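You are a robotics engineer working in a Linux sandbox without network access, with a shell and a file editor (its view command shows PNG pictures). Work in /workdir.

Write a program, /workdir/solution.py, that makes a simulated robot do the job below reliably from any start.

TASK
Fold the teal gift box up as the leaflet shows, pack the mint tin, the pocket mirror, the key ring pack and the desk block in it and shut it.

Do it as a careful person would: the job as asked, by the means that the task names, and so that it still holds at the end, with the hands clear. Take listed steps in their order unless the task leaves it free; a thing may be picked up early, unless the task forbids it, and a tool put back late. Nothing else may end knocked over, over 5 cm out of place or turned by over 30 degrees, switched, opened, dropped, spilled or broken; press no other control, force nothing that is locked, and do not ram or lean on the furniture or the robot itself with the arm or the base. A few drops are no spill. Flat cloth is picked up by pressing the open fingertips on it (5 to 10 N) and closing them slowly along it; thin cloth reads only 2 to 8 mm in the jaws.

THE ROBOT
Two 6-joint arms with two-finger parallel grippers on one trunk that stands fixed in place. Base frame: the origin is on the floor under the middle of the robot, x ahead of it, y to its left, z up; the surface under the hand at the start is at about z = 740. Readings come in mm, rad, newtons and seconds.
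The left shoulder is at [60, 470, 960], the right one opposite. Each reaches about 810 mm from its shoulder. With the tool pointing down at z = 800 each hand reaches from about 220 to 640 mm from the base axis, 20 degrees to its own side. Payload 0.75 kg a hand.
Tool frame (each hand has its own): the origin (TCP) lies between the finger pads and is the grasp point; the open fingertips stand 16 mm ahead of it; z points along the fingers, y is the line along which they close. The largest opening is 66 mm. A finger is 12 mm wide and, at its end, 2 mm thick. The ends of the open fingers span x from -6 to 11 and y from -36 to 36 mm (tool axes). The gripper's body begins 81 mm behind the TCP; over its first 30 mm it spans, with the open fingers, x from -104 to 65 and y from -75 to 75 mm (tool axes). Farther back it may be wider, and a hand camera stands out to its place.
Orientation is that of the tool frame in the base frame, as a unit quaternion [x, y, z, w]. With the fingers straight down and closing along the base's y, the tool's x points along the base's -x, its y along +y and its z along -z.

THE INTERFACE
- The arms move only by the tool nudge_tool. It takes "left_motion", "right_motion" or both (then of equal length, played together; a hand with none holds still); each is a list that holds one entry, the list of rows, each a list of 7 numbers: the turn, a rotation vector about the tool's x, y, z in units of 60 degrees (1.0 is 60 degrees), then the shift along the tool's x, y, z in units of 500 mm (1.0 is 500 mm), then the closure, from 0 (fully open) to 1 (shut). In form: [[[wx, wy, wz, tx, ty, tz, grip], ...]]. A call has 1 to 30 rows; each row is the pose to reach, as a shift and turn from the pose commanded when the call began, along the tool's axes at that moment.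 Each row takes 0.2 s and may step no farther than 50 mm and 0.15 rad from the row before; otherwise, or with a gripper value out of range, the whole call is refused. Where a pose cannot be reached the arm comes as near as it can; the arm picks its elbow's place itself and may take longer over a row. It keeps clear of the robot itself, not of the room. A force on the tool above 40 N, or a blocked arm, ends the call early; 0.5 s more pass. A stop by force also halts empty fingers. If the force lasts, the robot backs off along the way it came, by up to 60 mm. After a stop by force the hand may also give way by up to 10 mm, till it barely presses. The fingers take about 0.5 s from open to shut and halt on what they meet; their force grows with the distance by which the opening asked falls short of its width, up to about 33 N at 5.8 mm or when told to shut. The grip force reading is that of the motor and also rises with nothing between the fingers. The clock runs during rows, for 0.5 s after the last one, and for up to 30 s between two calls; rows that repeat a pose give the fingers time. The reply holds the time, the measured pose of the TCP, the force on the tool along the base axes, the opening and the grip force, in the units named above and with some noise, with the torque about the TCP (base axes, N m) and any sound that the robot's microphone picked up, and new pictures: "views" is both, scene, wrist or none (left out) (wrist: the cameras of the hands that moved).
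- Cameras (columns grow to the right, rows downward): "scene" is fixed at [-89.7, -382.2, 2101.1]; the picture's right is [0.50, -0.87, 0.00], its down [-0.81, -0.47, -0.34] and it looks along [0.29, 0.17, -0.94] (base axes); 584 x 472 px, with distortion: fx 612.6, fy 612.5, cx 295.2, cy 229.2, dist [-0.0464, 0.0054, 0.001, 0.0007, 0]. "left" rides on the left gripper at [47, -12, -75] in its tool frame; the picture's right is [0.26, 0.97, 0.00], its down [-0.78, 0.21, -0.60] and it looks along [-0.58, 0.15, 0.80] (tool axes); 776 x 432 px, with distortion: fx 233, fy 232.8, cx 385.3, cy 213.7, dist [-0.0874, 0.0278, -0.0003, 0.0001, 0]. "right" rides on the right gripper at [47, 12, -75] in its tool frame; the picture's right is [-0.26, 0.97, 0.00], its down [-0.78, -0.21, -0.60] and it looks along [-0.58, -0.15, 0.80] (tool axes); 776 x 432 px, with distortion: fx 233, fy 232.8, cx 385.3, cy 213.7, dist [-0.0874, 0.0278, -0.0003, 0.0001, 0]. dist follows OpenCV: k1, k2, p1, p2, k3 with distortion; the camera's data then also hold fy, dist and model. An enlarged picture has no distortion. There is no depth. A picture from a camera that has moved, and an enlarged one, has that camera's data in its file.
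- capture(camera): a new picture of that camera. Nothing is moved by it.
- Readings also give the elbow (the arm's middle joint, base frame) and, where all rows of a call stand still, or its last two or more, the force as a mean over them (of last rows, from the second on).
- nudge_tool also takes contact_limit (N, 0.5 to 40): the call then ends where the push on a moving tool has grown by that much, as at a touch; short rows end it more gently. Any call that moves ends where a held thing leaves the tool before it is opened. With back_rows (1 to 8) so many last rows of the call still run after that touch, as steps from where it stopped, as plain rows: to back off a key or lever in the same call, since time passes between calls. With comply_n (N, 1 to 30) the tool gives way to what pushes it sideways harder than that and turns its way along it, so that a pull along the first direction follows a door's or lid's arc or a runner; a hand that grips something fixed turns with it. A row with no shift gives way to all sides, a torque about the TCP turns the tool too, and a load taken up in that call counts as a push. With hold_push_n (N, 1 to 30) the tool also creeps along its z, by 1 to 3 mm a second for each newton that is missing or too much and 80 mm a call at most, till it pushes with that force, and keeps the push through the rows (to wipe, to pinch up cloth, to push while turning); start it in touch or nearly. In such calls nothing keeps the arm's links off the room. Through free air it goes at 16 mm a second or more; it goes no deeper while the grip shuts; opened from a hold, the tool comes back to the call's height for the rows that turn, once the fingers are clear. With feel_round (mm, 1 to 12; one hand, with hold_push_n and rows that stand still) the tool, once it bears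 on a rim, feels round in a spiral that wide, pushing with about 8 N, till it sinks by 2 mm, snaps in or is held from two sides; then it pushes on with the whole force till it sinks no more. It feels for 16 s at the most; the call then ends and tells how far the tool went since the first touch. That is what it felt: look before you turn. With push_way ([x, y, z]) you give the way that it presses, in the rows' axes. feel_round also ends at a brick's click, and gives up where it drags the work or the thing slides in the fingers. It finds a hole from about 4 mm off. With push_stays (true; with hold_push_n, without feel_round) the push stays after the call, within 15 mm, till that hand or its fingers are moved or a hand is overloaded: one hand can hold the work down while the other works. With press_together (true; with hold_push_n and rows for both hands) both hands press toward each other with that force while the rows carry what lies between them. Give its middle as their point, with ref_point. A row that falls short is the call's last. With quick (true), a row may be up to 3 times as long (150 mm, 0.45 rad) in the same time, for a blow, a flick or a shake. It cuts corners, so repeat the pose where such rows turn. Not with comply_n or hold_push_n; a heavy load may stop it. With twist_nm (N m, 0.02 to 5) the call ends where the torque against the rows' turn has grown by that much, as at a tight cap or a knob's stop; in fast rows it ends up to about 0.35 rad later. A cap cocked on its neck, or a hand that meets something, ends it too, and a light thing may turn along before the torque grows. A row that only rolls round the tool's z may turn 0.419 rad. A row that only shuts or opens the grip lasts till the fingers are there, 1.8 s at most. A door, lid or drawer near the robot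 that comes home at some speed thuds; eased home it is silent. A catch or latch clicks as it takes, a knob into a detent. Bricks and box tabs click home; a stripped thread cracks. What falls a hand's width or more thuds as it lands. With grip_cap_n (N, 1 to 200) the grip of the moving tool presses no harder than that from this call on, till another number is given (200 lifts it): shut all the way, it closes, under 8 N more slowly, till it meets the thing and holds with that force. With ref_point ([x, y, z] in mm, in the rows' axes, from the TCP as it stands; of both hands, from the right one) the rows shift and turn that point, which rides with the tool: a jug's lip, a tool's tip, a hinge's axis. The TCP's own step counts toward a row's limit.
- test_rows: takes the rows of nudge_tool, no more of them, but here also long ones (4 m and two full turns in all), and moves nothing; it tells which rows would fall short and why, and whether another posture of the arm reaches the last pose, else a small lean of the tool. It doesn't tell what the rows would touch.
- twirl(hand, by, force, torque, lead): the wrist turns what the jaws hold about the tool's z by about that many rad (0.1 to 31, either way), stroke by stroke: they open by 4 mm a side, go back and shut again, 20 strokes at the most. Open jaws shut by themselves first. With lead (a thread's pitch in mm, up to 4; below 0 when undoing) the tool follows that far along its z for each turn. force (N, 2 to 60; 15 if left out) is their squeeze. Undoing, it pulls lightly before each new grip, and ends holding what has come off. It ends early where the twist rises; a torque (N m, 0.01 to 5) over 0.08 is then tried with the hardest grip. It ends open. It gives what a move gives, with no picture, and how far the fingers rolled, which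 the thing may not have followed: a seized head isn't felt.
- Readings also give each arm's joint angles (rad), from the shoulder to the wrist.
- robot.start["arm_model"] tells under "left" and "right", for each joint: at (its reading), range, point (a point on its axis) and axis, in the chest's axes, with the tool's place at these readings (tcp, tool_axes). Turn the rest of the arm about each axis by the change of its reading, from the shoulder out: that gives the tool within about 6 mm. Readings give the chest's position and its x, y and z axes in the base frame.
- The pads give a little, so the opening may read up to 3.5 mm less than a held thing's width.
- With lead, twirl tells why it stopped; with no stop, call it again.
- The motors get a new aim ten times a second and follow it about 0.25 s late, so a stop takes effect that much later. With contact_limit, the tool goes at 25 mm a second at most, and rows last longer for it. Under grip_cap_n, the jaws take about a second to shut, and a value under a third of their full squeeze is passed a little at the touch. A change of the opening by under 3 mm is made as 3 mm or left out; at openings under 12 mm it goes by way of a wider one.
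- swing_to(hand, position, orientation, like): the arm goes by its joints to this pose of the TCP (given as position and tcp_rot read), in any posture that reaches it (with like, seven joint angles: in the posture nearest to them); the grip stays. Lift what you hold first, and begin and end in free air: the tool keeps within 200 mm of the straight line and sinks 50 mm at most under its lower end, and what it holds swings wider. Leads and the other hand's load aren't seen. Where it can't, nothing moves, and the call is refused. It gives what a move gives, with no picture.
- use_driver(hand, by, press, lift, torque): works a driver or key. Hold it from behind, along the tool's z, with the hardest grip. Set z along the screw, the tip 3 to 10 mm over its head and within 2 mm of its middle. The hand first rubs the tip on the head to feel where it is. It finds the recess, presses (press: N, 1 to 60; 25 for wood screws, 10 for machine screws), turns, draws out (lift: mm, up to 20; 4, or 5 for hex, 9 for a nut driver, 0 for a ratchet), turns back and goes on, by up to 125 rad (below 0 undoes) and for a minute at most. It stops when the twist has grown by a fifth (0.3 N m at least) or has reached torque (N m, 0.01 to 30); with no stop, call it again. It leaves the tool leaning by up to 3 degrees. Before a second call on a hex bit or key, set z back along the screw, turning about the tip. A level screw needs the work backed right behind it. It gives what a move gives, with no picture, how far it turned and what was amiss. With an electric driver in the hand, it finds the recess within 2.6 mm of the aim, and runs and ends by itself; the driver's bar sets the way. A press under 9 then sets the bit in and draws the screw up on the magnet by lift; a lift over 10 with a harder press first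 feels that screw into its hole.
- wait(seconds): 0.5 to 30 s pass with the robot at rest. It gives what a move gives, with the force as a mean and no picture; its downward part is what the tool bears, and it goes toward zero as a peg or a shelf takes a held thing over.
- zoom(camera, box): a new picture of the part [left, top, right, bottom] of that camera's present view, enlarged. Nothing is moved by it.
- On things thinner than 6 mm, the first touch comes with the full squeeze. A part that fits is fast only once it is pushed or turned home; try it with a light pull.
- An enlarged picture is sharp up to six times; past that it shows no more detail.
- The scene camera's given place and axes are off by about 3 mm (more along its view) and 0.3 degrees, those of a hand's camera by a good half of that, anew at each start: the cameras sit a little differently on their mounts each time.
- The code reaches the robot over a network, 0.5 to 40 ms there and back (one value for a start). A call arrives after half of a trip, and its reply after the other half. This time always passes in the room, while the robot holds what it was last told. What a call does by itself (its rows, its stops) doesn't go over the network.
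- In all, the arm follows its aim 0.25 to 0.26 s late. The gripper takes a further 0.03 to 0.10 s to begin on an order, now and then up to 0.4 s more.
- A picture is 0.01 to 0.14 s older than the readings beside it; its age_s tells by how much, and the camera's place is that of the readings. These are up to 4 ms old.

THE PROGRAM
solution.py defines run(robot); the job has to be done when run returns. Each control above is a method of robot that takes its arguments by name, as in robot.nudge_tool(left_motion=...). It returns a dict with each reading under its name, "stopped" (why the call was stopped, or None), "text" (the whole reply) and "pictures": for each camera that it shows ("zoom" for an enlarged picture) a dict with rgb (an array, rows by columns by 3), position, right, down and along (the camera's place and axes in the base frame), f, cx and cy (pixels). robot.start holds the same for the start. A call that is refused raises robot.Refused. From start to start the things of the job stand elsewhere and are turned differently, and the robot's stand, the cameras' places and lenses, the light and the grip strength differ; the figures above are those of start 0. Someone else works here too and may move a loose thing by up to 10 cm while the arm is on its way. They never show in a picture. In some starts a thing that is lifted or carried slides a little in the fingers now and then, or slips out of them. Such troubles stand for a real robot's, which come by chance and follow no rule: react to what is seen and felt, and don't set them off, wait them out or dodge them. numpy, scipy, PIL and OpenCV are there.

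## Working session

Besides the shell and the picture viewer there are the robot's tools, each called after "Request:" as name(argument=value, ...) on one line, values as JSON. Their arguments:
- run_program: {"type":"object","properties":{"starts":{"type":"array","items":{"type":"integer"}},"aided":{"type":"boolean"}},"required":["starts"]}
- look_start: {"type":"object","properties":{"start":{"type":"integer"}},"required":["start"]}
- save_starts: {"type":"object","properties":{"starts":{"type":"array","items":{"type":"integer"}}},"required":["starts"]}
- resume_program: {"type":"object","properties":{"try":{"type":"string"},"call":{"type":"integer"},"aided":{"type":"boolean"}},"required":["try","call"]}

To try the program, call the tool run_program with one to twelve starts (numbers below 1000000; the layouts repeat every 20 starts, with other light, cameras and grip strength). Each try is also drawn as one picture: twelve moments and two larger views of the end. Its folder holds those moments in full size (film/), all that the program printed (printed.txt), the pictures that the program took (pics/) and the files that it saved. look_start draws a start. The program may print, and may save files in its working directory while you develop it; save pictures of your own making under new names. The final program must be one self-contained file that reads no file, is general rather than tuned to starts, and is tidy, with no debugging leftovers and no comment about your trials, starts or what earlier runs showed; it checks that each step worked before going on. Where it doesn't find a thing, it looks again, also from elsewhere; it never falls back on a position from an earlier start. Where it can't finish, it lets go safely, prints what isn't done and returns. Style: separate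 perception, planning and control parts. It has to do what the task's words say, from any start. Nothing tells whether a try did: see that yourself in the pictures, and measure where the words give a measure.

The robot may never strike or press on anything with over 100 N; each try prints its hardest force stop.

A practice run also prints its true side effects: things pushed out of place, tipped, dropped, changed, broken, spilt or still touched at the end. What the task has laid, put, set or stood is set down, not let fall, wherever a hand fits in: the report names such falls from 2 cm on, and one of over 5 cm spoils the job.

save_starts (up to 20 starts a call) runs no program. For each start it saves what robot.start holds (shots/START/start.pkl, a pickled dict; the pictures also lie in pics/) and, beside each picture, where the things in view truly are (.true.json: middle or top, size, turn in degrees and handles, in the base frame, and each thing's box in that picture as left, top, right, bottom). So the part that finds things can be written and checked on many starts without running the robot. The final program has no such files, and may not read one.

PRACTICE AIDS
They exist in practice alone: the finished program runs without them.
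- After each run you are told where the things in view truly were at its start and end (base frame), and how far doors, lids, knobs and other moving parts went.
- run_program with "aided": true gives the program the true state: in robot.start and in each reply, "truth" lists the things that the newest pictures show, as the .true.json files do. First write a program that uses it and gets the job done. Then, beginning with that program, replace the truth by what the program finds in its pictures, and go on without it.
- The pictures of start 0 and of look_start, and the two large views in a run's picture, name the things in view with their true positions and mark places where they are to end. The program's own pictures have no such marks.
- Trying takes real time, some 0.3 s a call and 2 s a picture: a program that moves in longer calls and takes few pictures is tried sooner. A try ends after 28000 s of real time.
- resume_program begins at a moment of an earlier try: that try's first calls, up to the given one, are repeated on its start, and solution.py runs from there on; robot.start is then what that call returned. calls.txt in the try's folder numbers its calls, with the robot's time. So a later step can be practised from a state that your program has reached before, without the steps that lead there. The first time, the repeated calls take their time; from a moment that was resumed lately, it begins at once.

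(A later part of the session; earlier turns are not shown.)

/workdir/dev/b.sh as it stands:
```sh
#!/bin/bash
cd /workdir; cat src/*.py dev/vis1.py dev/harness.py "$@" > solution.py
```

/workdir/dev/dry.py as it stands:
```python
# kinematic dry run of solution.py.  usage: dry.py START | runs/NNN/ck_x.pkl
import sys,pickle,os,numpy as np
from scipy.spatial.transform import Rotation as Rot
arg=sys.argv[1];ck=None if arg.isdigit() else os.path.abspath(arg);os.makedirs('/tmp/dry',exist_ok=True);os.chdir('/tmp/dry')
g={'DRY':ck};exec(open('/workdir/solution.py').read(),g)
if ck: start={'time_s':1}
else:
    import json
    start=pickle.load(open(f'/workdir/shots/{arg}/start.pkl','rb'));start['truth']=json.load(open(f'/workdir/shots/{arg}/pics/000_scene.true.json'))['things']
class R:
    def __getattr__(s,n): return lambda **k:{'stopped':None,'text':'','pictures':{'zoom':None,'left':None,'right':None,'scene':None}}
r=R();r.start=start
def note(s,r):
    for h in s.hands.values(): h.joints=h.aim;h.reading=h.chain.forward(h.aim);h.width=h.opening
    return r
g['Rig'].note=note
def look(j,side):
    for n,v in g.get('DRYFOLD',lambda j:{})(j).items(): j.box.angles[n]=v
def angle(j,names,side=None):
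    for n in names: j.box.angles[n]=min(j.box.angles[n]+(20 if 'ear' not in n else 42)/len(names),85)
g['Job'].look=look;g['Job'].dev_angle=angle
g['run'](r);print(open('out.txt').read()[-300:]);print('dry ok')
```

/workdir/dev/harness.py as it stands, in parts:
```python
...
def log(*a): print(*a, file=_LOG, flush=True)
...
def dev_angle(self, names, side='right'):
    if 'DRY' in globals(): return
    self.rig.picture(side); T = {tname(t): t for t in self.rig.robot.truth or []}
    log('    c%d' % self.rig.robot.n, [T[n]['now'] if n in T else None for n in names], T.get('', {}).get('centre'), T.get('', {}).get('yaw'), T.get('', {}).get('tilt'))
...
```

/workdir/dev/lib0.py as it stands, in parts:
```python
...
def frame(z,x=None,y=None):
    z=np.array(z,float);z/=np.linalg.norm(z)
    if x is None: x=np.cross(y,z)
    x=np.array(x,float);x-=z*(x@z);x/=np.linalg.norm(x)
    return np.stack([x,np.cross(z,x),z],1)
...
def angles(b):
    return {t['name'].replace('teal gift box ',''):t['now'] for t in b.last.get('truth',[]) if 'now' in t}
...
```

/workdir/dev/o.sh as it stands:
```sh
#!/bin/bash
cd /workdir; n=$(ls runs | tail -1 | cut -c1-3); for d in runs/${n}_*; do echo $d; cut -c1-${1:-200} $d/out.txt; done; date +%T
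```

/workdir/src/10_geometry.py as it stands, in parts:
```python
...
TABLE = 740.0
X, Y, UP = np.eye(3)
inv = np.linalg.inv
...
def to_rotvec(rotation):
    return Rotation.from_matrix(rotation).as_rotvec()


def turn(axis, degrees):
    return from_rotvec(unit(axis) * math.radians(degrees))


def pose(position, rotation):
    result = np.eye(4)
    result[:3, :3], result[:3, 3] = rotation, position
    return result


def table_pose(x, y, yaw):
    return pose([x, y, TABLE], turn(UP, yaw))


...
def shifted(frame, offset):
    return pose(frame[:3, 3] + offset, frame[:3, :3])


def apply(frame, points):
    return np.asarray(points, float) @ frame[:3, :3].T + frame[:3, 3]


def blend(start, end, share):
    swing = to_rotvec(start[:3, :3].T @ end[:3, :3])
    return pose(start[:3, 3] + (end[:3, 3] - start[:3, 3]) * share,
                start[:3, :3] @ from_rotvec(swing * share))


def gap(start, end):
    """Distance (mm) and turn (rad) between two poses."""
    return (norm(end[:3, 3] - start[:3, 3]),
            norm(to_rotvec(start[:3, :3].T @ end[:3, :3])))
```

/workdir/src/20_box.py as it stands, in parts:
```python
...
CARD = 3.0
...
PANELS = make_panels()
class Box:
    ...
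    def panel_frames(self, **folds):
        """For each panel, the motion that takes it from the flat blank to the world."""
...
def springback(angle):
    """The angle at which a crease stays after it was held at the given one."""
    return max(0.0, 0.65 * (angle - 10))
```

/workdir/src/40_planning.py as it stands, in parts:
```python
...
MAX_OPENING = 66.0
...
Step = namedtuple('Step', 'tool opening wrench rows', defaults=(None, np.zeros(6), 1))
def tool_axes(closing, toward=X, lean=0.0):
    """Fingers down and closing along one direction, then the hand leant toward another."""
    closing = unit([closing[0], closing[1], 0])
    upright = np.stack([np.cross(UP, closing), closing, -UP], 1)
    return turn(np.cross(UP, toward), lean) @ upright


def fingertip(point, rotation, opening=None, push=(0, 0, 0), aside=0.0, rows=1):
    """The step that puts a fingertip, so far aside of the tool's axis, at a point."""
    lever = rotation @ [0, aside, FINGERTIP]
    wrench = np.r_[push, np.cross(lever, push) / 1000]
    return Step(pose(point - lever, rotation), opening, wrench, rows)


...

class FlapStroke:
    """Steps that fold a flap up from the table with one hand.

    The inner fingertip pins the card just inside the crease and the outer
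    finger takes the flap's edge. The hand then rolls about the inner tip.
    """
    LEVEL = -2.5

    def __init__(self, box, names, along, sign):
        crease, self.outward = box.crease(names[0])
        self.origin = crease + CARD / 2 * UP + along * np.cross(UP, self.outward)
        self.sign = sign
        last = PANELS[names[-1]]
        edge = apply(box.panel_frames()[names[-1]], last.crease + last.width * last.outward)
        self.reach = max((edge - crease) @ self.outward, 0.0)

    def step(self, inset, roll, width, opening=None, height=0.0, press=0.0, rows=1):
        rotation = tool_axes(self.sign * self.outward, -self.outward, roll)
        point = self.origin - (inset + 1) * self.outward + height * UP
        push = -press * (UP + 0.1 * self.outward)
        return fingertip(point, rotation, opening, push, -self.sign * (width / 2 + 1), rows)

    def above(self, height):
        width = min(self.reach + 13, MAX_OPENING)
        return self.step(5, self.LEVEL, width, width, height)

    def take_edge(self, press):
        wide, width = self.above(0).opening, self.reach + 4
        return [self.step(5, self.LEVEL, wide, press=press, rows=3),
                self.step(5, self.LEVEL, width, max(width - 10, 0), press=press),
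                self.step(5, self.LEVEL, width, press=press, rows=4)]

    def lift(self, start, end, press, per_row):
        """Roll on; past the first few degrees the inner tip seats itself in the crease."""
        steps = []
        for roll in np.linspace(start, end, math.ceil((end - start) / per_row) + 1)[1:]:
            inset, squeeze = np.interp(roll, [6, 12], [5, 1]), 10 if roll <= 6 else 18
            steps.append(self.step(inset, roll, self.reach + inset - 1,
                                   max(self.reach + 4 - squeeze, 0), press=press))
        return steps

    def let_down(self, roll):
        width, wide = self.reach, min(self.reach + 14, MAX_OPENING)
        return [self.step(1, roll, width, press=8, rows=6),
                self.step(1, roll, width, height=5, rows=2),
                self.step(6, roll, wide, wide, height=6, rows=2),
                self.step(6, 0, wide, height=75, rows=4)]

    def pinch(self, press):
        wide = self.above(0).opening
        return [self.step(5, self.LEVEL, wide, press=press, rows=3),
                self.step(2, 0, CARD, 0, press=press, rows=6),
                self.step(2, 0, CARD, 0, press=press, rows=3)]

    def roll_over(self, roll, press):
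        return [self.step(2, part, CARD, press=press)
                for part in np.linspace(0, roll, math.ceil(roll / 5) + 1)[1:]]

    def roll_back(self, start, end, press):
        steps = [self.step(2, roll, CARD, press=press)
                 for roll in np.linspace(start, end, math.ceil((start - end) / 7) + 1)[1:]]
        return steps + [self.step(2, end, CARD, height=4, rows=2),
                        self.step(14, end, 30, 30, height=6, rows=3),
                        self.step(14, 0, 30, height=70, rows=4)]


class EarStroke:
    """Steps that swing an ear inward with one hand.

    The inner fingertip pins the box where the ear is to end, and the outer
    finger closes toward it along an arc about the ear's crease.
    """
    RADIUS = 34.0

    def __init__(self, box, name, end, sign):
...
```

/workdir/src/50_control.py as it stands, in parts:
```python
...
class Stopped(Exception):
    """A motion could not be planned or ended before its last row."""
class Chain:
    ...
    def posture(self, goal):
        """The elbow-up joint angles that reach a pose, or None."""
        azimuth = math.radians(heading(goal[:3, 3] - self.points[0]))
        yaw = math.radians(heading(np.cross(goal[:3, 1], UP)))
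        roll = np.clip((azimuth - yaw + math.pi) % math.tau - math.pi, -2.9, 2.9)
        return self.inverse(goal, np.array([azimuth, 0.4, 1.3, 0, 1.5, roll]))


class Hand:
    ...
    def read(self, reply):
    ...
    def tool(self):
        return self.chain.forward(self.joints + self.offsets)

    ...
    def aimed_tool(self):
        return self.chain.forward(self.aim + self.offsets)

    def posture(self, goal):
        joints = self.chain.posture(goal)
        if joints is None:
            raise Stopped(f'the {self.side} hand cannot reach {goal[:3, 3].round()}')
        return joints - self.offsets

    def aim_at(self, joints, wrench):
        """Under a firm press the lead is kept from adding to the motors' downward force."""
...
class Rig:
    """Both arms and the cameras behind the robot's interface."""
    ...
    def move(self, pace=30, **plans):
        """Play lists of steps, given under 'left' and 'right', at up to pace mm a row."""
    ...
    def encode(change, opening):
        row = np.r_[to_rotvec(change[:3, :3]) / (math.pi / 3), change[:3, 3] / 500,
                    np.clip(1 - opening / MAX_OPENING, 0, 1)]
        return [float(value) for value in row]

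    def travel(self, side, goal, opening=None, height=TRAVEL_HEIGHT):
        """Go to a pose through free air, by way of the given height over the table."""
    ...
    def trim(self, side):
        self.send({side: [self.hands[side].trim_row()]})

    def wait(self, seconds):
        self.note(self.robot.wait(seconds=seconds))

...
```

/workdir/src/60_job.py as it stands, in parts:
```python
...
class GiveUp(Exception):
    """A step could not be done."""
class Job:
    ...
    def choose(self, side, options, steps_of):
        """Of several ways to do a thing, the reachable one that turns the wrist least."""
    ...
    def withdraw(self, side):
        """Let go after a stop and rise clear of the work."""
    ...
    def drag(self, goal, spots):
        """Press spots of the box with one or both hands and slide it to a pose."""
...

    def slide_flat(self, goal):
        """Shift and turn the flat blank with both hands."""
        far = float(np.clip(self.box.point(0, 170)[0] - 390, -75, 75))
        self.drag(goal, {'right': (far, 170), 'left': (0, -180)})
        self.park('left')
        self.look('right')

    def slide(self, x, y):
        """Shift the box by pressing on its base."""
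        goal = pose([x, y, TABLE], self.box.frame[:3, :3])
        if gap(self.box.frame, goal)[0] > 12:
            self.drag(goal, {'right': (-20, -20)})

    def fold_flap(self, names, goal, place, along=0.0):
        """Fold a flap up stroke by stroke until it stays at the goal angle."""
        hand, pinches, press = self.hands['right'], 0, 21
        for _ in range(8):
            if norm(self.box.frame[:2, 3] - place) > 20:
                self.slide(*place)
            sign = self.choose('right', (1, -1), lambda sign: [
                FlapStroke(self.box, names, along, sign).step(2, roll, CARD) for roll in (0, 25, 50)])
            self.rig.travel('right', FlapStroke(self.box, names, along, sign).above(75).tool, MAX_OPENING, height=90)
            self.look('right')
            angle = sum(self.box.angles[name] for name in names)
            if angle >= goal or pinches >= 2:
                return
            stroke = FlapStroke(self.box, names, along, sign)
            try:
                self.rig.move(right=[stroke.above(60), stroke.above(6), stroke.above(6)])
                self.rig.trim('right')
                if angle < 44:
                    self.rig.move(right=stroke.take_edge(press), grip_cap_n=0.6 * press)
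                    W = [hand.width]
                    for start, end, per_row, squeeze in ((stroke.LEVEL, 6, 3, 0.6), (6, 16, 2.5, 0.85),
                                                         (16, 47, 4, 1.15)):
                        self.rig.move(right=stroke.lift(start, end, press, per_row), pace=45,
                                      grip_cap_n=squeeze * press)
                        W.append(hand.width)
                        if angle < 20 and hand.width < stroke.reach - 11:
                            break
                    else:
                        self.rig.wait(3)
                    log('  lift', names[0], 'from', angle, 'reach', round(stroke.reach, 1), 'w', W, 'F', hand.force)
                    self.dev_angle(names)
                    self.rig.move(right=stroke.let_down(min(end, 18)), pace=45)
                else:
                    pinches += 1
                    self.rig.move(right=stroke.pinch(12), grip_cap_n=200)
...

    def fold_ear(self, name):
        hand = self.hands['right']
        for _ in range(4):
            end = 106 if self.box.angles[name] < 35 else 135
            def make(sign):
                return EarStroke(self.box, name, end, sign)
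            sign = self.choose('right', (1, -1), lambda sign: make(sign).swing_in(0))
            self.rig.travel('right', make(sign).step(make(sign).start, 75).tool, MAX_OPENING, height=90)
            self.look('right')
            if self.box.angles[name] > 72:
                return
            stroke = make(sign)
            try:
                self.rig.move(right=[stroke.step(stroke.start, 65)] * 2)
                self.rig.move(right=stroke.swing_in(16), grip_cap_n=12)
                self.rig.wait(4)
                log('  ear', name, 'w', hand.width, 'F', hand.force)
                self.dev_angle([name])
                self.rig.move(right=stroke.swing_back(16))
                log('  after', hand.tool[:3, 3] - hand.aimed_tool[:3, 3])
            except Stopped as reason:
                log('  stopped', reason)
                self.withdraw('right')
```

```bash
cd /workdir
python3 - <<'E'
s=open('src/40_planning.py').read()
a=s.index('class FlapStroke:'); b=s.index('class EarStroke:')
s=s[:a]+'''class FlapStroke:
    """Steps that fold a flap up from the table with one hand.

    The inner fingertip pins the card just inside the crease and the outer
    finger takes the flap's edge. The hand then rolls about the inner tip.
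    """
    LEVEL, INSET, PRESS = -2.5, 5.0, 33.0

    def __init__(self, box, names, along, sign):
        crease, self.outward = box.crease(names[0])
        self.origin = crease + CARD / 2 * UP + along * np.cross(UP, self.outward)
        self.sign = sign
        self.angle = sum(box.angles[name] for name in names)
        last = PANELS[names[-1]]
        edge = apply(box.panel_frames()[names[-1]], last.crease + last.width * last.outward)
        self.reach = max((edge - crease) @ self.outward, 0.0)
        self.span = self.reach + self.INSET - 1
        self.wide = min(self.span + 9, MAX_OPENING)

    def step(self, inset, roll, width, opening=None, height=0.0, press=0.0, rows=1):
        rotation = tool_axes(self.sign * self.outward, -self.outward, roll)
        point = self.origin - (inset + 1) * self.outward + height * UP
        push = -press * (UP + 0.06 * self.outward)
        return fingertip(point, rotation, opening, push, -self.sign * (width / 2 + 1), rows)

    def above(self, height, rows=1):
        return self.step(self.INSET, self.LEVEL, self.wide, self.wide, height, rows=rows)

    def take_edge(self):
        return [self.step(self.INSET, self.LEVEL, self.wide, press=8, rows=2),
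                self.step(self.INSET, self.LEVEL, self.wide, press=self.PRESS, rows=3),
                self.step(self.INSET, self.LEVEL, self.span, max(self.span - 14, 0), press=self.PRESS),
                self.step(self.INSET, self.LEVEL, self.span, press=self.PRESS, rows=4)]

    def lift(self, start, end, per_row):
        return [self.step(self.INSET, roll, self.span, press=self.PRESS)
                for roll in np.linspace(start, end, math.ceil((end - start) / per_row) + 1)[1:]]

    def let_down(self, roll):
        """Roll back until the crease no longer pushes, then let go."""
        held = self.angle + roll + 5
        slack = max(roll - held + springback(held), 3)
        return [self.step(self.INSET, slack, self.span, press=12, rows=5),
                self.step(self.INSET, slack, self.span, height=4, rows=2),
                self.step(self.INSET + 3, slack, self.wide, self.wide, height=6, rows=2),
                self.step(self.INSET + 3, 0, self.wide, height=75, rows=4)]

    def pinch(self, press):
        return [self.step(self.INSET, self.LEVEL, self.wide, press=press, rows=3),
                self.step(2, 0, CARD, 0, press=press, rows=6),
                self.step(2, 0, CARD, 0, press=press, rows=3)]

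    def roll_over(self, roll, press):
        return [self.step(2, part, CARD, press=press)
                for part in np.linspace(0, roll, math.ceil(roll / 3) + 1)[1:]]

    def roll_back(self, start, end, press):
        steps = [self.step(2, roll, CARD, press=press)
                 for roll in np.linspace(start, end, math.ceil((start - end) / 7) + 1)[1:]]
        return steps + [self.step(2, end, CARD, height=4, rows=2),
                        self.step(14, end, 30, 30, height=6, rows=3),
                        self.step(14, 0, 30, height=70, rows=4)]


class Carry:
    """Steps that take a standing wall by its faces and slide the box to a pose."""

    def __init__(self, box, name, goal, sign):
        crease, outward = box.crease(name)
        rotation = tool_axes(sign * outward, outward, 90 - box.angles[name])
        self.grasp = fingertip(crease - 20 * rotation[:, 2], rotation).tool
        self.path = [blend(box.frame, goal, share) @ inv(box.frame) @ self.grasp
                     for share in (0.25, 0.5, 0.75, 1)]

    @staticmethod
    def over(tool):
        return shifted(tool, -55 * tool[:3, 2])

    def take(self):
        return [Step(self.grasp), Step(self.grasp, 0, rows=3), Step(self.grasp, rows=2)]

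    def draw(self):
        return [Step(tool) for tool in self.path] + [Step(self.path[-1], rows=2)]

    def leave(self):
        return [Step(self.path[-1], 34, rows=3), Step(self.over(self.path[-1]))]


'''+s[b:]
open('src/40_planning.py','w').write(s)
s=open('src/60_job.py').read()
a=s.index('    def slide_flat('); b=s.index('    def fold_ear(')
s=s[:a]+'''    def slide(self, x, y):
        """Shift the box by pressing on its base."""
        goal = pose([x, y, TABLE], self.box.frame[:3, :3])
        if gap(self.box.frame, goal)[0] > 12:
            self.drag(goal, {'right': (-20, -20)})

    def carry(self, x, y, yaw, wall='left side', side='right'):
        """Shift and turn the box by one of its standing walls."""
        goal = table_pose(x, y, yaw)
        sign = self.choose(side, (1, -1), lambda sign: Carry(self.box, wall, goal, sign).draw())
        plan = Carry(self.box, wall, goal, sign)
        self.rig.travel(side, plan.over(plan.grasp), 34, height=90)
        self.rig.move(**{side: plan.take()}, grip_cap_n=20)
        self.rig.move(pace=16, **{side: plan.draw()})
        self.rig.move(**{side: plan.leave()})
        self.box.frame = goal

    def pry(self, stroke, names):
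        hand = self.hands['right']
        self.rig.move(right=stroke.take_edge() + stroke.lift(stroke.LEVEL, 3, 2), grip_cap_n=10)
        W = [hand.width]
        fresh = stroke.angle < 3
        for start, end, per_row, squeeze, pause in (
                (3, 11, 1.5 if fresh else 4, 17, 3 * fresh), (11, 20, 0.7 if fresh else 3, 19, 0),
                (20, 47, 1.5 if fresh else 2, 22, 5)):
            self.rig.move(right=stroke.lift(start, end, per_row), pace=45, grip_cap_n=squeeze)
            W.append(hand.width)
            if hand.squeeze < 4:
                break
            if pause:
                self.rig.wait(pause)
        log('  pry', names[0], 'from', stroke.angle, 'span', round(stroke.span, 1), 'w', W, 'S', hand.squeeze, 'F', hand.force)
        self.dev_angle(names)
        self.rig.move(right=stroke.let_down(end), pace=45)

    def overfold(self, stroke, names):
        hand = self.hands['right']
        self.rig.move(right=stroke.pinch(12), grip_cap_n=200)
        w0 = hand.width
        self.rig.move(right=stroke.roll_over(50, 12), pace=45)
        w1 = hand.width
        self.rig.wait(8)
        log('  pinch', names[0], 'from', stroke.angle, 'w', w0, w1, hand.width, 'F', hand.force, hand.tool[:3, 3] - hand.aimed_tool[:3, 3])
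        self.dev_angle(names)
        self.rig.move(right=stroke.roll_back(50, -8, 12), pace=45)

    def fold_flap(self, names, goal, along=0.0):
        """Fold a flap up stroke by stroke until it stays at the goal angle."""
        pinches = 0
        for _ in range(8):
            sign = self.choose('right', (1, -1), lambda sign: [
                FlapStroke(self.box, names, along, sign).step(2, roll, CARD) for roll in (0, 25, 50)])
            self.rig.travel('right', FlapStroke(self.box, names, along, sign).above(75).tool, MAX_OPENING, height=90)
            self.look('right')
            stroke = FlapStroke(self.box, names, along, sign)
            if stroke.angle >= goal or pinches >= 2:
                return
            try:
                self.rig.move(right=[stroke.above(60), stroke.above(6), stroke.above(6)])
                self.rig.trim('right')
                if stroke.angle < 44:
                    self.pry(stroke, names)
                else:
                    pinches += 1
                    self.overfold(stroke, names)
            except Stopped as reason:
                log('  stopped', reason)
                self.withdraw('right')
        raise GiveUp(f'the {names[0]} does not come up')

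'''+s[b:]
open('src/60_job.py','w').write(s)
E
cat > dev/s1.py <<'E'
STAGES = [('cal', dev_calibrate), ('slide', lambda j: j.slide(min(j.box.frame[0, 3], 335), min(j.box.frame[1, 3], -190))),
          ('far', lambda j: j.fold_flap(['left side'], 76)),
          ('near', lambda j: (j.carry(382, -200, 176), j.fold_flap(['right side'], 76))),
          ('ear1', lambda j: (j.carry(360, -190, 180), j.fold_ear('right front ear'))),
          ]
E
dev/b.sh dev/s1.py; python3 dev/dry.py runs/027_start10/ck_slide.pkl
```

```text
rom 60.0 w 0.0 0.0 0.0 F [ 0.6  0.4 -1.6] [0. 0. 0.]
box [ 382. -200.] 176.0 rs=80 ls=80
  ear right front ear w 7.069310503780999 F [ 0.6  0.4 -1.6]
  after [0. 0. 0.]
  ear right front ear w 7.067631553186 F [ 0.6  0.4 -1.6]
  after [0. 0. 0.]
box [ 360. -190.] 180.0 rs=80 ls=80 rfe=84
end wall 1

dry ok
```

Request:
resume_program(try="027_start10", call=34, aided=true)

```text
start 10: the program ran to its end; ended at 165 s after 71 calls; force stops 0; side effects: none; picture: runs/030_start10/film.png
truly, at the start (base frame, mm): teal gift box middle [406.0, -191.0, 741.0], turned 162.0 degrees; mint tin middle [429.0, 176.0, 752.0], turned -10.0 degrees; teal gift box inside top [405.0, -192.0, 743.0], turned 162.0 degrees; pocket mirror middle [531.0, 258.0, 752.0], turned 7.0 degrees; key ring pack middle [451.0, 276.0, 752.0], turned -16.0 degrees; desk block middle [507.0, 157.0, 752.0], turned -17.0 degrees; teal gift box right side middle [290.0, -153.0, 741.0], turned to 0.0 degrees (shut 90.0, open 0.0); teal gift box right front ear middle [329.0, -32.0, 741.0], turned to -0.0 degrees (shut 90.0, open 0.0); teal gift box front wall middle [445.0, -70.0, 741.0], turned to -0.0 degrees (shut 90.0, open 0.0); teal gift box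 wall top middle [454.0, -43.0, 741.0], turned to -0.0 degrees (shut 90.0, open 0.0); order tray middle [480.0, 217.0, 744.0], turned -13.0 degrees; teal gift box inner wall middle [462.0, -17.0, 741.0], turned to 0.0 degrees (shut 90.0, open 0.0); teal gift box right back ear middle [251.0, -273.0, 741.0], turned to 0.0 degrees (shut 90.0, open 0.0); teal gift box back wall middle [366.0, -311.0, 741.0], turned to -0.0 degrees (shut 90.0, open 0.0); white printed t-shirt middle [536.0, 465.0, 764.0], its own corners (two of the hem, then the upper outer ends) [[529.0, 495.0, 741.0], [517.0, 473.0, 741.0], [560.0, 416.0, 741.0], [456.0, 481.0, 747.0]], the middle of its top edge [597.0, 466.0, 750.0], 23% lying open; teal gift box left side middle [521.0, -228.0, 741.0], turned to 0.0 degrees (shut 90.0, open 0.0)
truly, at the end (base frame, mm): teal gift box middle [332.0, -199.0, 742.0], turned 173.0 degrees; mint tin middle [429.0, 176.0, 752.0], turned -10.0 degrees; teal gift box inside top [332.0, -201.0, 743.0], turned 173.0 degrees; pocket mirror middle [531.0, 258.0, 752.0], turned 7.0 degrees; key ring pack middle [451.0, 276.0, 752.0], turned -16.0 degrees; desk block middle [507.0, 157.0, 752.0], turned -17.0 degrees; teal gift box left side middle [449.0, -213.0, 756.0], turned to 35.6 degrees (shut 90.0, open 0.0); teal gift box left back ear middle [433.0, -339.0, 756.0], turned to 0.0 degrees (shut 90.0, open 0.0); teal gift box left front ear middle [464.0, -87.0, 756.0], turned to -0.0 degrees (shut 90.0, open 0.0); teal gift box front wall middle [348.0, -73.0, 742.0], turned to 0.0 degrees (shut 90.0, open 0.0); teal gift box back wall middle [317.0, -325.0, 742.0], turned to -0.0 degrees (shut 90.0, open 0.0); teal gift box wall top middle [352.0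, -45.0, 742.0], turned to -0.1 degrees (shut 90.0, open 0.0); teal gift box inner wall middle [355.0, -17.0, 742.0], turned to 0.1 degrees (shut 90.0, open 0.0); teal gift box right side middle [212.0, -184.0, 742.0], turned to 0.0 degrees (shut 90.0, open 0.0); teal gift box left lid wing middle [412.0, -463.0, 742.0], turned to 0.1 degrees (shut 90.0, open 0.0); teal gift box right back ear middle [196.0, -309.0, 742.0], turned to 0.1 degrees (shut 90.0, open 0.0)
truly, parts that move: teal gift box right side turns from 90 (shut) to 0 (open) degrees: 0 at the start, 0 to 0 on the way, 0 at the end; teal gift box right front ear turns from 90 (shut) to 0 (open) degrees: -0 at the start, -0 to -0 on the way, 0 at the end; teal gift box front wall turns from 90 (shut) to 0 (open) degrees: -0 at the start, -0 to -0 on the way, 0 at the end; teal gift box wall top turns from 90 (shut) to 0 (open) degrees: -0 at the start, -0.1 to -0 on the way, -0.1 at the end; teal gift box inner wall turns from 90 (shut) to 0 (open) degrees: 0 at the start, 0 to 0.1 on the way, 0.1 at the end; teal gift box right back ear turns from 90 (shut) to 0 (open) degrees: 0 at the start, 0 to 0.1 on the way, 0.1 at the end; teal gift box back wall turns from 90 (shut) to 0 (open) degrees: -0 at the start, -0 to 0.1 on the way, -0 at the end; teal gift box left side turns from 90 (shut) to 0 (open) degrees: 0 at the start, 0 to 74.4 on the way, 35.6 at the end
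```

```bash
cd /workdir && dev/o.sh
```

```text
runs/030_start10
resumed /workdir/runs/027_start10/ck_slide.pkl
t55 c36 box [ 356.6 -194.5] 171.2 
  pry left side from 0.0 span 53.7 w [55.2, 54.6, 53.7, 37.5] S 0.1 F [ 1.   0.  17.8]
    c44 [5.9] [357.0, -195.0, 741.0] 171.0 0
t78 c47 box [ 356.9 -194.7] 171.0 ls=6
  pry left side from 5.9 span 53.4 w [54.3, 53.7, 52.8, 45.9] S 18.3 F [ 0.  -1.8 24.6]
    c55 [54.5] [353.0, -195.0, 741.0] 171.0 0
t99 c58 box [ 351.5 -195.3] 171.1 ls=29
  pry left side from 29.0 span 47.5 w [47.4, 35.4, 33.3] S 0.2 F [-1.9  0.7 35.8]
    c64 [74.4] [351.0, -195.0, 741.0] 171.0 0
t111 c67 box [ 349.8 -195.5] 171.3 ls=35
  pry left side from 35.3 span 44.6 w [33.0, 30.0] S 0.9 F [ 1.3  2.4 31.4]
    c72 [67.6] [350.0, -196.0, 741.0] 171.0 0
t122 c75 box [ 346.  -195.8] 171.7 ls=35
  pry left side from 35.4 span 44.5 w [31.8, 31.2] S 1.0 F [ 1.9  1.6 33.9]
    c80 [65.4] [346.0, -196.0, 741.0] 172.0 0
t134 c83 box [ 343.  -195.6] 172.1 ls=35
  pry left side from 35.4 span 44.5 w [32.1, 30.9] S 1.7 F [-0.2  1.7 36.8]
    c88 [68.4] [343.0, -196.0, 741.0] 172.0 0
t145 c91 box [ 340.5 -196.6] 172.3 ls=36
  pry left side from 35.6 span 44.4 w [31.2, 30.0] S 0.0 F [ 2.1  2.7 31.6]
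    c96 [66.2] [340.0, -197.0, 741.0] 172.0 0
t156 c99 box [ 336.6 -197.5] 172.6 ls=36
  pry left side from 35.6 span 44.4 w [32.4, 31.5] S 0.6 F [ 1.6  1.7 32.8]
    c104 [67.1] [336.0, -198.0, 741.0] 173.0 0
Traceback (most recent call last):
  File "solution.py", line 987, in run
    f(job)
    ~^^^^^
  File "solution.py", line 995, in <lambda>
    ('far', lambda j: j.fold_flap(['left side'], 76)),
                      ~~~~~~~~~~~^^^^^^^^^^^^^^^^^^^
  File "solution.py", line 790, in fold_flap
    raise GiveUp(f'the {names[0]} does not come up')
<run_path>.GiveUp: the left side does not come up

end wall 220
10:28:40
```

```bash
cd /workdir && python3 - <<'E'
s=open('src/60_job.py').read()
a=s.index('    def pry('); b=s.index('    def overfold(')
s=s[:a]+'''    def pry(self, stroke, names):
        """A flap that lies flat gives the fingertip little hold, so it is only started."""
        hand = self.hands['right']
        self.rig.move(right=stroke.take_edge() + stroke.lift(stroke.LEVEL, 3, 2), grip_cap_n=10)
        W = [hand.width]
        if stroke.angle < 3.5:
            stages = (3, 10, 1.5, 17, 3), (10, 17, 0.7, 18, 3)
        else:
            stages = (3, 20, 3, 17, 0), (20, 47, 2, 21, 6)
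        for start, end, per_row, squeeze, pause in stages:
            self.rig.move(right=stroke.lift(start, end, per_row), pace=45, grip_cap_n=squeeze)
            W.append(hand.width)
            if pause:
                self.rig.wait(pause)
        log('  pry', names[0], 'from', stroke.angle, 'span', round(stroke.span, 1), 'w', W, hand.width, 'S', hand.squeeze, 'F', hand.force)
        self.dev_angle(names)
        self.rig.move(right=stroke.let_down(end), pace=45)

'''+s[b:]
s=s.replace("stroke.angle < 44","stroke.angle < 25").replace("stroke.pinch(12)","stroke.pinch(26)")
open('src/60_job.py','w').write(s)
E
dev/b.sh dev/s1.py; python3 dev/dry.py runs/027_start10/ck_slide.pkl | tail -1
```

```text
dry ok
```

Request:
resume_program(try="027_start10", call=34, aided=true)

```text
start 10: the program ran to its end; ended at 194 s after 101 calls; force stops 0; side effects: none; picture: runs/031_start10/film.png
truly, at the start (base frame, mm): teal gift box middle [406.0, -191.0, 741.0], turned 162.0 degrees; mint tin middle [429.0, 176.0, 752.0], turned -10.0 degrees; teal gift box inside top [405.0, -192.0, 743.0], turned 162.0 degrees; pocket mirror middle [531.0, 258.0, 752.0], turned 7.0 degrees; key ring pack middle [451.0, 276.0, 752.0], turned -16.0 degrees; desk block middle [507.0, 157.0, 752.0], turned -17.0 degrees; teal gift box right side middle [290.0, -153.0, 741.0], turned to 0.0 degrees (shut 90.0, open 0.0); teal gift box right front ear middle [329.0, -32.0, 741.0], turned to -0.0 degrees (shut 90.0, open 0.0); teal gift box front wall middle [445.0, -70.0, 741.0], turned to -0.0 degrees (shut 90.0, open 0.0); teal gift box wall top middle [454.0, -43.0, 741.0], turned to -0.0 degrees (shut 90.0, open 0.0); order tray middle [480.0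, 217.0, 744.0], turned -13.0 degrees; teal gift box inner wall middle [462.0, -17.0, 741.0], turned to 0.0 degrees (shut 90.0, open 0.0); teal gift box right back ear middle [251.0, -273.0, 741.0], turned to 0.0 degrees (shut 90.0, open 0.0); teal gift box back wall middle [366.0, -311.0, 741.0], turned to -0.0 degrees (shut 90.0, open 0.0); white printed t-shirt middle [536.0, 465.0, 764.0], its own corners (two of the hem, then the upper outer ends) [[529.0, 495.0, 741.0], [517.0, 473.0, 741.0], [560.0, 416.0, 741.0], [456.0, 481.0, 747.0]], the middle of its top edge [597.0, 466.0, 750.0], 23% lying open; teal gift box left side middle [521.0, -228.0, 741.0], turned to 0.0 degrees (shut 90.0, open 0.0)
truly, at the end (base frame, mm): teal gift box middle [380.0, -205.0, 742.0], turned 177.0 degrees; mint tin middle [429.0, 176.0, 752.0], turned -10.0 degrees; teal gift box inside top [380.0, -206.0, 743.0], turned 177.0 degrees; pocket mirror middle [531.0, 258.0, 752.0], turned 7.0 degrees; key ring pack middle [451.0, 276.0, 752.0], turned -16.0 degrees; desk block middle [507.0, 157.0, 752.0], turned -17.0 degrees; teal gift box right side middle [258.0, -197.0, 742.0], turned to 0.6 degrees (shut 90.0, open 0.0); teal gift box right front ear middle [266.0, -70.0, 742.0], turned to 0.2 degrees (shut 90.0, open 0.0); teal gift box right back ear middle [251.0, -323.0, 742.0], turned to 0.1 degrees (shut 90.0, open 0.0); teal gift box front wall middle [387.0, -78.0, 742.0], turned to 0.1 degrees (shut 90.0, open 0.0); teal gift box back wall middle [372.0, -331.0, 742.0], turned to -0.0 degrees (shut 90.0, open 0.0); teal gift box wall top middle [389.0, -50.0, 742.0], turned to -0.1 degrees (shut 90.0, open 0.0); teal gift box left side middle [481.0, -211.0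, 766.0], turned to 79.4 degrees (shut 90.0, open 0.0); teal gift box inner wall middle [391.0, -22.0, 742.0], turned to 0.0 degrees (shut 90.0, open 0.0); teal gift box left front ear middle [489.0, -83.0, 766.0], turned to -1.1 degrees (shut 90.0, open 0.0); teal gift box left back ear middle [473.0, -337.0, 766.0], turned to -1.1 degrees (shut 90.0, open 0.0)
truly, parts that move: teal gift box right side turns from 90 (shut) to 0 (open) degrees: 0 at the start, 0 to 0.6 on the way, 0.6 at the end; teal gift box right front ear turns from 90 (shut) to 0 (open) degrees: -0 at the start, -0 to 0.2 on the way, 0.2 at the end; teal gift box front wall turns from 90 (shut) to 0 (open) degrees: -0 at the start, -0 to 0.2 on the way, 0.1 at the end; teal gift box wall top turns from 90 (shut) to 0 (open) degrees: -0 at the start, -0.1 to -0 on the way, -0.1 at the end; teal gift box inner wall turns from 90 (shut) to 0 (open) degrees: 0 at the start, 0 to 0.1 on the way, 0 at the end; teal gift box right back ear turns from 90 (shut) to 0 (open) degrees: 0 at the start, 0 to 0.1 on the way, 0.1 at the end; teal gift box back wall turns from 90 (shut) to 0 (open) degrees: -0 at the start, -0.1 to 0.1 on the way, -0 at the end; teal gift box left side turns from 90 (shut) to 0 (open) degrees: 0 at the start, 0 to 135.9 on the way, 79.4 at the end
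```

```bash
cd /workdir && dev/o.sh
```

```text
runs/031_start10
resumed /workdir/runs/027_start10/ck_slide.pkl
t55 c36 box [ 356.6 -194.5] 171.2 
  pry left side from 0.0 span 53.7 w [57.0, 56.7, 55.8] 55.8 S 15.5 F [ 6.   1.3 31.7]
    c44 [22.6] [356.0, -195.0, 741.0] 171.0 0
t76 c47 box [ 358.7 -194. ] 170.8 ls=6
  pry left side from 6.2 span 53.4 w [55.5, 54.0, 45.9] 45.0 S 20.1 F [-0.5 -1.3 23.4]
    c54 [54.9] [354.0, -194.0, 741.0] 171.0 0
t98 c57 box [ 351.5 -194.3] 170.7 ls=29
  pinch left side from 28.8 w 2.1 2.1 2.1 F [-0.2 -0.5 17.2] [ 0.4 -3.1  0.4]
    c63 [135.9] [352.0, -195.0, 741.0] 170.0 0
t121 c66 box [ 350.7 -194.7] 170.8 ls=80 lfe=-1 lbe=-1
box [ 350.7 -194.7] 170.8 ls=80 lfe=-1 lbe=-1
CKPT far call 67 t 121.1 wall 150
t133 c73 box [ 381.7 -202.2] 176.2 ls=80 lfe=-1 lbe=-1
  TEXT 76 ["right hand out of reach, approached as far as the arm can: row 6 (row 6: the arm would meet the robot's body; short by 4.0 mm and 0.017 rad)"]
  stopped out of reach
t141 c81 box [ 381.6 -204.6] 176.3 ls=80 lfe=-1 lbe=-1
  TEXT 84 ["right hand out of reach, approached as far as the arm can: row 2 (row 2: the arm would meet the robot's body; short by 5.0 mm and 0.017 rad)"]
  stopped out of reach
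t149 c89 box [ 380.9 -204.4] 176.4 ls=80 lfe=-1 lbe=-1
  TEXT 92 ["right hand out of reach, approached as far as the arm can: row 2 (row 2: the arm would meet the robot's body; short by 4.0 mm and 0.0 rad)"]
  stopped out of reach
t156 c97 box [ 380.3 -204.4] 176.4 ls=80 lfe=-1 lbe=-1
  TEXT 100 ["right hand out of reach, approached as far as the arm can: row 3 (row 3: the arm would meet the robot's body; short by 8.0 mm and 0.017 rad)"]
  stopped out of reach
t164 c105 box [ 380.5 -204.4] 176.3 ls=79 lfe=-1 lbe=-1
  TEXT 108 ["right hand out of reach, approached as far as the arm can: row 3 (row 3: the arm would meet the robot's body; short by 4.0 mm and 0.017 rad)"]
  stopped out of reach
t171 c113 box [ 380.5 -204.4] 176.3 ls=79 lfe=-1 lbe=-1
  TEXT 116 ["right hand out of reach, approached as far as the arm can: row 5 (row 5: the arm would meet the robot's body; short by 5.0 mm and 0.017 rad)"]
  stopped out of reach
t179 c121 box [ 380.5 -204.6] 176.3 ls=79 lfe=-1 lbe=-1
  TEXT 124 ["right hand out of reach, approached as far as the arm can: row 3 (row 3: the arm would meet the robot's body; short by 3.0 mm and 0.0 rad)"]
  stopped out of reach
t187 c129 box [ 380.2 -204.6] 176.4 ls=79 lfe=-1 lbe=-1
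  TEXT 132 ["right hand out of reach, approached as far as the arm can: row 2 (row 2: the arm would meet the robot's body; short by 7.0 mm and 0.017 rad)"]
  stopped out of reach
Traceback (most recent call last):
  File "solution.py", line 987, in run
    f(job)
    ~^^^^^
  File "solution.py", line 996, in <lambda>
    ('near', lambda j: (j.carry(382, -200, 176), j.fold_flap(['right side'], 76))),
                                                 ~~~~~~~~~~~^^^^^^^^^^^^^^^^^^^^
  File "solution.py", line 790, in fold_flap
    raise GiveUp(f'the {names[0]} does not come up')
<run_path>.GiveUp: the right side does not come up

end wall 252
10:33:59
```

```bash
cd /workdir && cat > dev/s2.py <<'E'
import re
def st_probe(j):
    h = j.hands['right']; R = j.rig.robot.r
    def ok(T):
        t = R.test_rows(right_motion=[[Rig.encode(inv(h.command) @ T, 60)]])['text']
        return 'body' not in t, t
    for sign in (1, -1):
      for yaw in (0, 8):
        out = []
        for dz in (10, 0, -10, -20, -30):
            lo, hi = 190, 300
            for _ in range(7):
                m = (lo + hi) / 2
                T = pose([m, -200, 759 + dz], tool_axes(sign * (turn(UP, -yaw) @ X), X, -2.5))
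                if ok(T)[0]: hi = m
                else: lo = m
            out.append((dz, round(hi)))
        log(sign, yaw, out)
    log(ok(T)[1][:600])
    j.box.frame = table_pose(381, -200, 176)
    for sign in (1, -1):
        st = FlapStroke(j.box, ['right side'], 0, sign); s = st.take_edge()[1]
        q = h.posture(s.tool); h.aim = q; h.lead = np.zeros(6); c = h.aim_at(q, s.wrench)[0]
        log(sign, s.tool[:3, 3], c[:3, 3], np.degrees(to_rotvec(c[:3, :3] @ s.tool[:3, :3].T)), np.degrees(h.offsets))
    raise Stopped('done')
STAGES = [('far', None), ('try', st_probe)]
E
dev/b.sh dev/s2.py
```

```text
(no output)
```

Request:
resume_program(try="031_start10", call=67, aided=true)

```text
start 10: the program ran to its end; ended at 122 s after 141 calls; force stops 0; side effects: none; picture: runs/032_start10/film.png
truly, at the start (base frame, mm): teal gift box middle [406.0, -191.0, 741.0], turned 162.0 degrees; mint tin middle [429.0, 176.0, 752.0], turned -10.0 degrees; teal gift box inside top [405.0, -192.0, 743.0], turned 162.0 degrees; pocket mirror middle [531.0, 258.0, 752.0], turned 7.0 degrees; key ring pack middle [451.0, 276.0, 752.0], turned -16.0 degrees; desk block middle [507.0, 157.0, 752.0], turned -17.0 degrees; teal gift box right side middle [290.0, -153.0, 741.0], turned to 0.0 degrees (shut 90.0, open 0.0); teal gift box right front ear middle [329.0, -32.0, 741.0], turned to -0.0 degrees (shut 90.0, open 0.0); teal gift box front wall middle [445.0, -70.0, 741.0], turned to -0.0 degrees (shut 90.0, open 0.0); teal gift box wall top middle [454.0, -43.0, 741.0], turned to -0.0 degrees (shut 90.0, open 0.0); order tray middle [480.0, 217.0, 744.0], turned -13.0 degrees; teal gift box inner wall middle [462.0, -17.0, 741.0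], turned to 0.0 degrees (shut 90.0, open 0.0); teal gift box right back ear middle [251.0, -273.0, 741.0], turned to 0.0 degrees (shut 90.0, open 0.0); teal gift box back wall middle [366.0, -311.0, 741.0], turned to -0.0 degrees (shut 90.0, open 0.0); white printed t-shirt middle [536.0, 465.0, 764.0], its own corners (two of the hem, then the upper outer ends) [[529.0, 495.0, 741.0], [517.0, 473.0, 741.0], [560.0, 416.0, 741.0], [456.0, 481.0, 747.0]], the middle of its top edge [597.0, 466.0, 750.0], 23% lying open; teal gift box left side middle [521.0, -228.0, 741.0], turned to 0.0 degrees (shut 90.0, open 0.0)
truly, at the end (base frame, mm): teal gift box middle [351.0, -195.0, 742.0], turned 171.0 degrees; mint tin middle [429.0, 176.0, 752.0], turned -10.0 degrees; teal gift box inside top [350.0, -196.0, 743.0], turned 171.0 degrees; pocket mirror middle [531.0, 258.0, 752.0], turned 7.0 degrees; key ring pack middle [451.0, 276.0, 752.0], turned -16.0 degrees; desk block middle [507.0, 157.0, 752.0], turned -17.0 degrees; teal gift box left side middle [450.0, -211.0, 766.0], turned to 80.2 degrees (shut 90.0, open 0.0); teal gift box left back ear middle [430.0, -336.0, 766.0], turned to -1.1 degrees (shut 90.0, open 0.0); teal gift box left front ear middle [471.0, -85.0, 766.0], turned to -1.1 degrees (shut 90.0, open 0.0); teal gift box back wall middle [330.0, -320.0, 742.0], turned to -0.0 degrees (shut 90.0, open 0.0); teal gift box front wall middle [371.0, -70.0, 742.0], turned to 0.2 degrees (shut 90.0, open 0.0); teal gift box wall top middle [375.0, -42.0, 742.0], turned to -0.1 degrees (shut 90.0, open 0.0); teal gift box inner wall middle [380.0, -14.0, 742.0], turned to 0.0 degrees (shut 90.0, open 0.0); teal gift box right side middle [230.0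, -175.0, 742.0], turned to 0.6 degrees (shut 90.0, open 0.0); teal gift box left lid wing middle [421.0, -461.0, 742.0], turned to 0.1 degrees (shut 90.0, open 0.0); teal gift box right back ear middle [210.0, -300.0, 742.0], turned to 0.1 degrees (shut 90.0, open 0.0)
truly, parts that move: teal gift box right side turns from 90 (shut) to 0 (open) degrees: 0 at the start, 0 to 0.6 on the way, 0.6 at the end; teal gift box right front ear turns from 90 (shut) to 0 (open) degrees: -0 at the start, -0 to 0.1 on the way, 0.1 at the end; teal gift box front wall turns from 90 (shut) to 0 (open) degrees: -0 at the start, -0 to 0.2 on the way, 0.2 at the end; teal gift box wall top turns from 90 (shut) to 0 (open) degrees: -0 at the start, -0.1 to -0 on the way, -0.1 at the end; teal gift box inner wall turns from 90 (shut) to 0 (open) degrees: 0 at the start, 0 to 0.1 on the way, 0 at the end; teal gift box right back ear turns from 90 (shut) to 0 (open) degrees: 0 at the start, 0 to 0.1 on the way, 0.1 at the end; teal gift box back wall turns from 90 (shut) to 0 (open) degrees: -0 at the start, -0 to 0.1 on the way, -0 at the end; teal gift box left side turns from 90 (shut) to 0 (open) degrees: 0 at the start, 0 to 135.9 on the way, 80.2 at the end
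```

```bash
cd /workdir && dev/o.sh
```

```text
runs/032_start10
resumed /workdir/runs/031_start10/ck_far.pkl
1 0 [(10, 239), (0, 254), (-10, 254), (-20, 254), (-30, 255)]
1 8 [(10, 240), (0, 254), (-10, 255), (-20, 256), (-30, 256)]
-1 0 [(10, 240), (0, 254), (-10, 255), (-20, 256), (-30, 256)]
-1 8 [(10, 242), (0, 254), (-10, 256), (-20, 257), (-30, 257)]
right hand would fall short: row 1 (row 1: the arm would meet the robot's body; short by 3.0 mm and 0.0 rad; no clear posture reaches the last pose from here; it does with the tool turned by [-0.262, 
1 [ 257.8 -191.4  757.6] [ 251.  -207.1  744.7] [-2.7  2.  -0.6] [ 0.1 -0.  -0.2  0.2  0.   0.3]
-1 [ 257.8 -191.4  757.6] [ 250.6 -205.4  745.1] [-2.6  1.8 -0.2] [ 0.1 -0.  -0.2  0.2  0.   0.3]
Traceback (most recent call last):
  File "solution.py", line 987, in run
    f(job)
    ~^^^^^
  File "solution.py", line 1018, in st_probe
    raise Stopped('done')
<run_path>.Stopped: done

end wall 15
10:38:26
```

```bash
cd /workdir
cat > dev/s1.py <<'E'
STAGES = [('cal', dev_calibrate), ('slide', lambda j: j.slide(min(j.box.frame[0, 3], 335), min(j.box.frame[1, 3], -190))),
          ('far', lambda j: j.fold_flap(['left side'], 76)),
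          ('near', lambda j: (j.carry(386, -200, 174), j.fold_flap(['right side'], 76, along=-65))),
          ('ear1', lambda j: (j.carry(370, -190, 180), j.fold_ear('right front ear'))),
          ]
E
dev/b.sh dev/s1.py; python3 dev/dry.py runs/031_start10/ck_far.pkl | tail -1
```

```text
dry ok
```

Request:
resume_program(try="031_start10", call=67, aided=true)

```text
start 10: the program ran to its end; ended at 278 s after 76 calls; force stops 0; side effects: none; picture: runs/033_start10/film.png
truly, at the start (base frame, mm): teal gift box middle [406.0, -191.0, 741.0], turned 162.0 degrees; mint tin middle [429.0, 176.0, 752.0], turned -10.0 degrees; teal gift box inside top [405.0, -192.0, 743.0], turned 162.0 degrees; pocket mirror middle [531.0, 258.0, 752.0], turned 7.0 degrees; key ring pack middle [451.0, 276.0, 752.0], turned -16.0 degrees; desk block middle [507.0, 157.0, 752.0], turned -17.0 degrees; teal gift box right side middle [290.0, -153.0, 741.0], turned to 0.0 degrees (shut 90.0, open 0.0); teal gift box right front ear middle [329.0, -32.0, 741.0], turned to -0.0 degrees (shut 90.0, open 0.0); teal gift box front wall middle [445.0, -70.0, 741.0], turned to -0.0 degrees (shut 90.0, open 0.0); teal gift box wall top middle [454.0, -43.0, 741.0], turned to -0.0 degrees (shut 90.0, open 0.0); order tray middle [480.0, 217.0, 744.0], turned -13.0 degrees; teal gift box inner wall middle [462.0, -17.0, 741.0], turned to 0.0 degrees (shut 90.0, open 0.0); teal gift box right back ear middle [251.0, -273.0, 741.0], turned to 0.0 degrees (shut 90.0, open 0.0); teal gift box back wall middle [366.0, -311.0, 741.0], turned to -0.0 degrees (shut 90.0, open 0.0); white printed t-shirt middle [536.0, 465.0, 764.0], its own corners (two of the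 hem, then the upper outer ends) [[529.0, 495.0, 741.0], [517.0, 473.0, 741.0], [560.0, 416.0, 741.0], [456.0, 481.0, 747.0]], the middle of its top edge [597.0, 466.0, 750.0], 23% lying open; teal gift box left side middle [521.0, -228.0, 741.0], turned to 0.0 degrees (shut 90.0, open 0.0)
truly, at the end (base frame, mm): teal gift box middle [369.0, -193.0, 742.0], turned -179.0 degrees; mint tin middle [429.0, 176.0, 752.0], turned -10.0 degrees; teal gift box inside top [370.0, -195.0, 743.0], turned -179.0 degrees; pocket mirror middle [531.0, 258.0, 752.0], turned 7.0 degrees; key ring pack middle [451.0, 276.0, 752.0], turned -16.0 degrees; desk block middle [507.0, 157.0, 752.0], turned -17.0 degrees; teal gift box right front ear middle [290.0, -90.0, 775.0], turned to 77.8 degrees (shut 90.0, open 0.0); teal gift box right side middle [265.0, -194.0, 765.0], turned to 70.5 degrees (shut 90.0, open 0.0); teal gift box front wall middle [368.0, -66.0, 742.0], turned to 0.1 degrees (shut 90.0, open 0.0); teal gift box wall top middle [368.0, -38.0, 742.0], turned to -0.1 degrees (shut 90.0, open 0.0); teal gift box inner wall middle [367.0, -10.0, 742.0], turned to 0.0 degrees (shut 90.0, open 0.0); teal gift box left front ear middle [470.0, -64.0, 766.0], turned to -1.0 degrees (shut 90.0, open 0.0); teal gift box left side middle [471.0, -192.0, 766.0], turned to 79.0 degrees (shut 90.0, open 0.0); teal gift box right back ear middle [266.0, -320.0, 765.0], turned to -0.6 degrees (shut 90.0, open 0.0); teal gift box back wall middle [371.0, -320.0, 741.0], turned to -0.0 degrees (shut 90.0, open 0.0); teal gift box left back ear middle [473.0, -318.0, 766.0], turned to -1.1 degrees (shut 90.0, open 0.0)
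truly, parts that move: teal gift box right side turns from 90 (shut) to 0 (open) degrees: 0 at the start, 0 to 134.5 on the way, 70.5 at the end; teal gift box right front ear turns from 90 (shut) to 0 (open) degrees: -0 at the start, -0.7 to 138 on the way, 77.8 at the end; teal gift box front wall turns from 90 (shut) to 0 (open) degrees: -0 at the start, -0 to 0.4 on the way, 0.1 at the end; teal gift box wall top turns from 90 (shut) to 0 (open) degrees: -0 at the start, -0.1 to -0 on the way, -0.1 at the end; teal gift box inner wall turns from 90 (shut) to 0 (open) degrees: 0 at the start, 0 to 0 on the way, 0 at the end; teal gift box right back ear turns from 90 (shut) to 0 (open) degrees: 0 at the start, -0.6 to 0.1 on the way, -0.6 at the end; teal gift box back wall turns from 90 (shut) to 0 (open) degrees: -0 at the start, -0.3 to 0.2 on the way, -0 at the end; teal gift box left side turns from 90 (shut) to 0 (open) degrees: 0 at the start, 0 to 80.2 on the way, 79 at the end
```

```bash
cd /workdir && dev/o.sh
```

```text
runs/033_start10
resumed /workdir/runs/031_start10/ck_far.pkl
t133 c73 box [ 385.1 -202.1] 174.2 ls=80 lfe=-1 lbe=-1
  pry right side from 0.6 span 53.7 w [52.8, 52.5, 40.5] 40.2 S 0.1 F [ 0.3  1.1 19.6]
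    c81 [4.2] [385.0, -202.0, 742.0] 174.0 0
t155 c84 box [ 384.9 -202.6] 174.4 rs=3 ls=79 lfe=-1 lbe=-1
  pry right side from 3.4 span 53.6 w [52.2, 51.6, 47.1] 47.1 S 16.1 F [-5.8 -4.3 25.1]
    c92 [22.0] [386.0, -203.0, 741.0] 174.0 0
t176 c95 box [ 388.5 -203. ] 173.6 rs=8 ls=79 lfe=-1 lbe=-1
  pry right side from 7.5 span 53.3 w [52.8, 46.8, 43.2] 43.2 S 13.2 F [-7.3 -5.  26.6]
    c102 [52.8] [391.0, -203.0, 742.0] 173.0 0
t199 c105 box [ 393.4 -202.4] 172.9 rs=25 ls=79 lfe=-1 lbe=-1
  pinch right side from 25.3 w 3.3 2.1 2.1 F [-3.2 -0.6 15. ] [1.4 2.3 1.3]
    c111 [134.5] [393.0, -199.0, 741.0] 173.0 0
t222 c114 box [ 393.6 -199.2] 173.0 rs=79 ls=79 rfe=-1 lfe=-1 lbe=-1
box [ 393.6 -199.2] 173.0 rs=79 ls=79 rfe=-1 lfe=-1 lbe=-1
CKPT near call 115 t 222.2 wall 204
t235 c121 box [ 371.3 -190. ] 180.0 rs=79 ls=79 rfe=-1 lfe=-1 lbe=-1
  ear right front ear w 8.4 F [-1.  -1.  10.8]
    c125 [113.0] [371.0, -190.0, 741.0] 180.0 0
  after [-0.8 -0.6  0.4]
t250 c128 box [ 371.2 -190.6] 180.1 rs=79 ls=79 rfe=62 lfe=-1 lbe=-1
  ear right front ear w 7.5 F [-1.2 -2.  13.5]
    c132 [114.2] [371.0, -191.0, 741.0] -180.0 0
  after [-0.1  0.3  1.1]
t264 c135 box [ 371.4 -191.5] 180.2 rs=78 ls=79 rfe=64 lfe=-1 lbe=-1
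  ear right front ear w 8.1 F [ 0.9  0.2 10.7]
    c139 [138.0] [371.0, -192.0, 741.0] -180.0 0
  after [0.2 0.9 0.8]
t278 c142 box [ 369.5 -192.9] 180.6 rs=70 ls=79 rfe=78 lfe=-1 lbe=-1
box [ 369.5 -192.9] 180.6 rs=70 ls=79 rfe=78 lfe=-1 lbe=-1
CKPT ear1 call 143 t 277.6 wall 313
end wall 313
10:47:02
```

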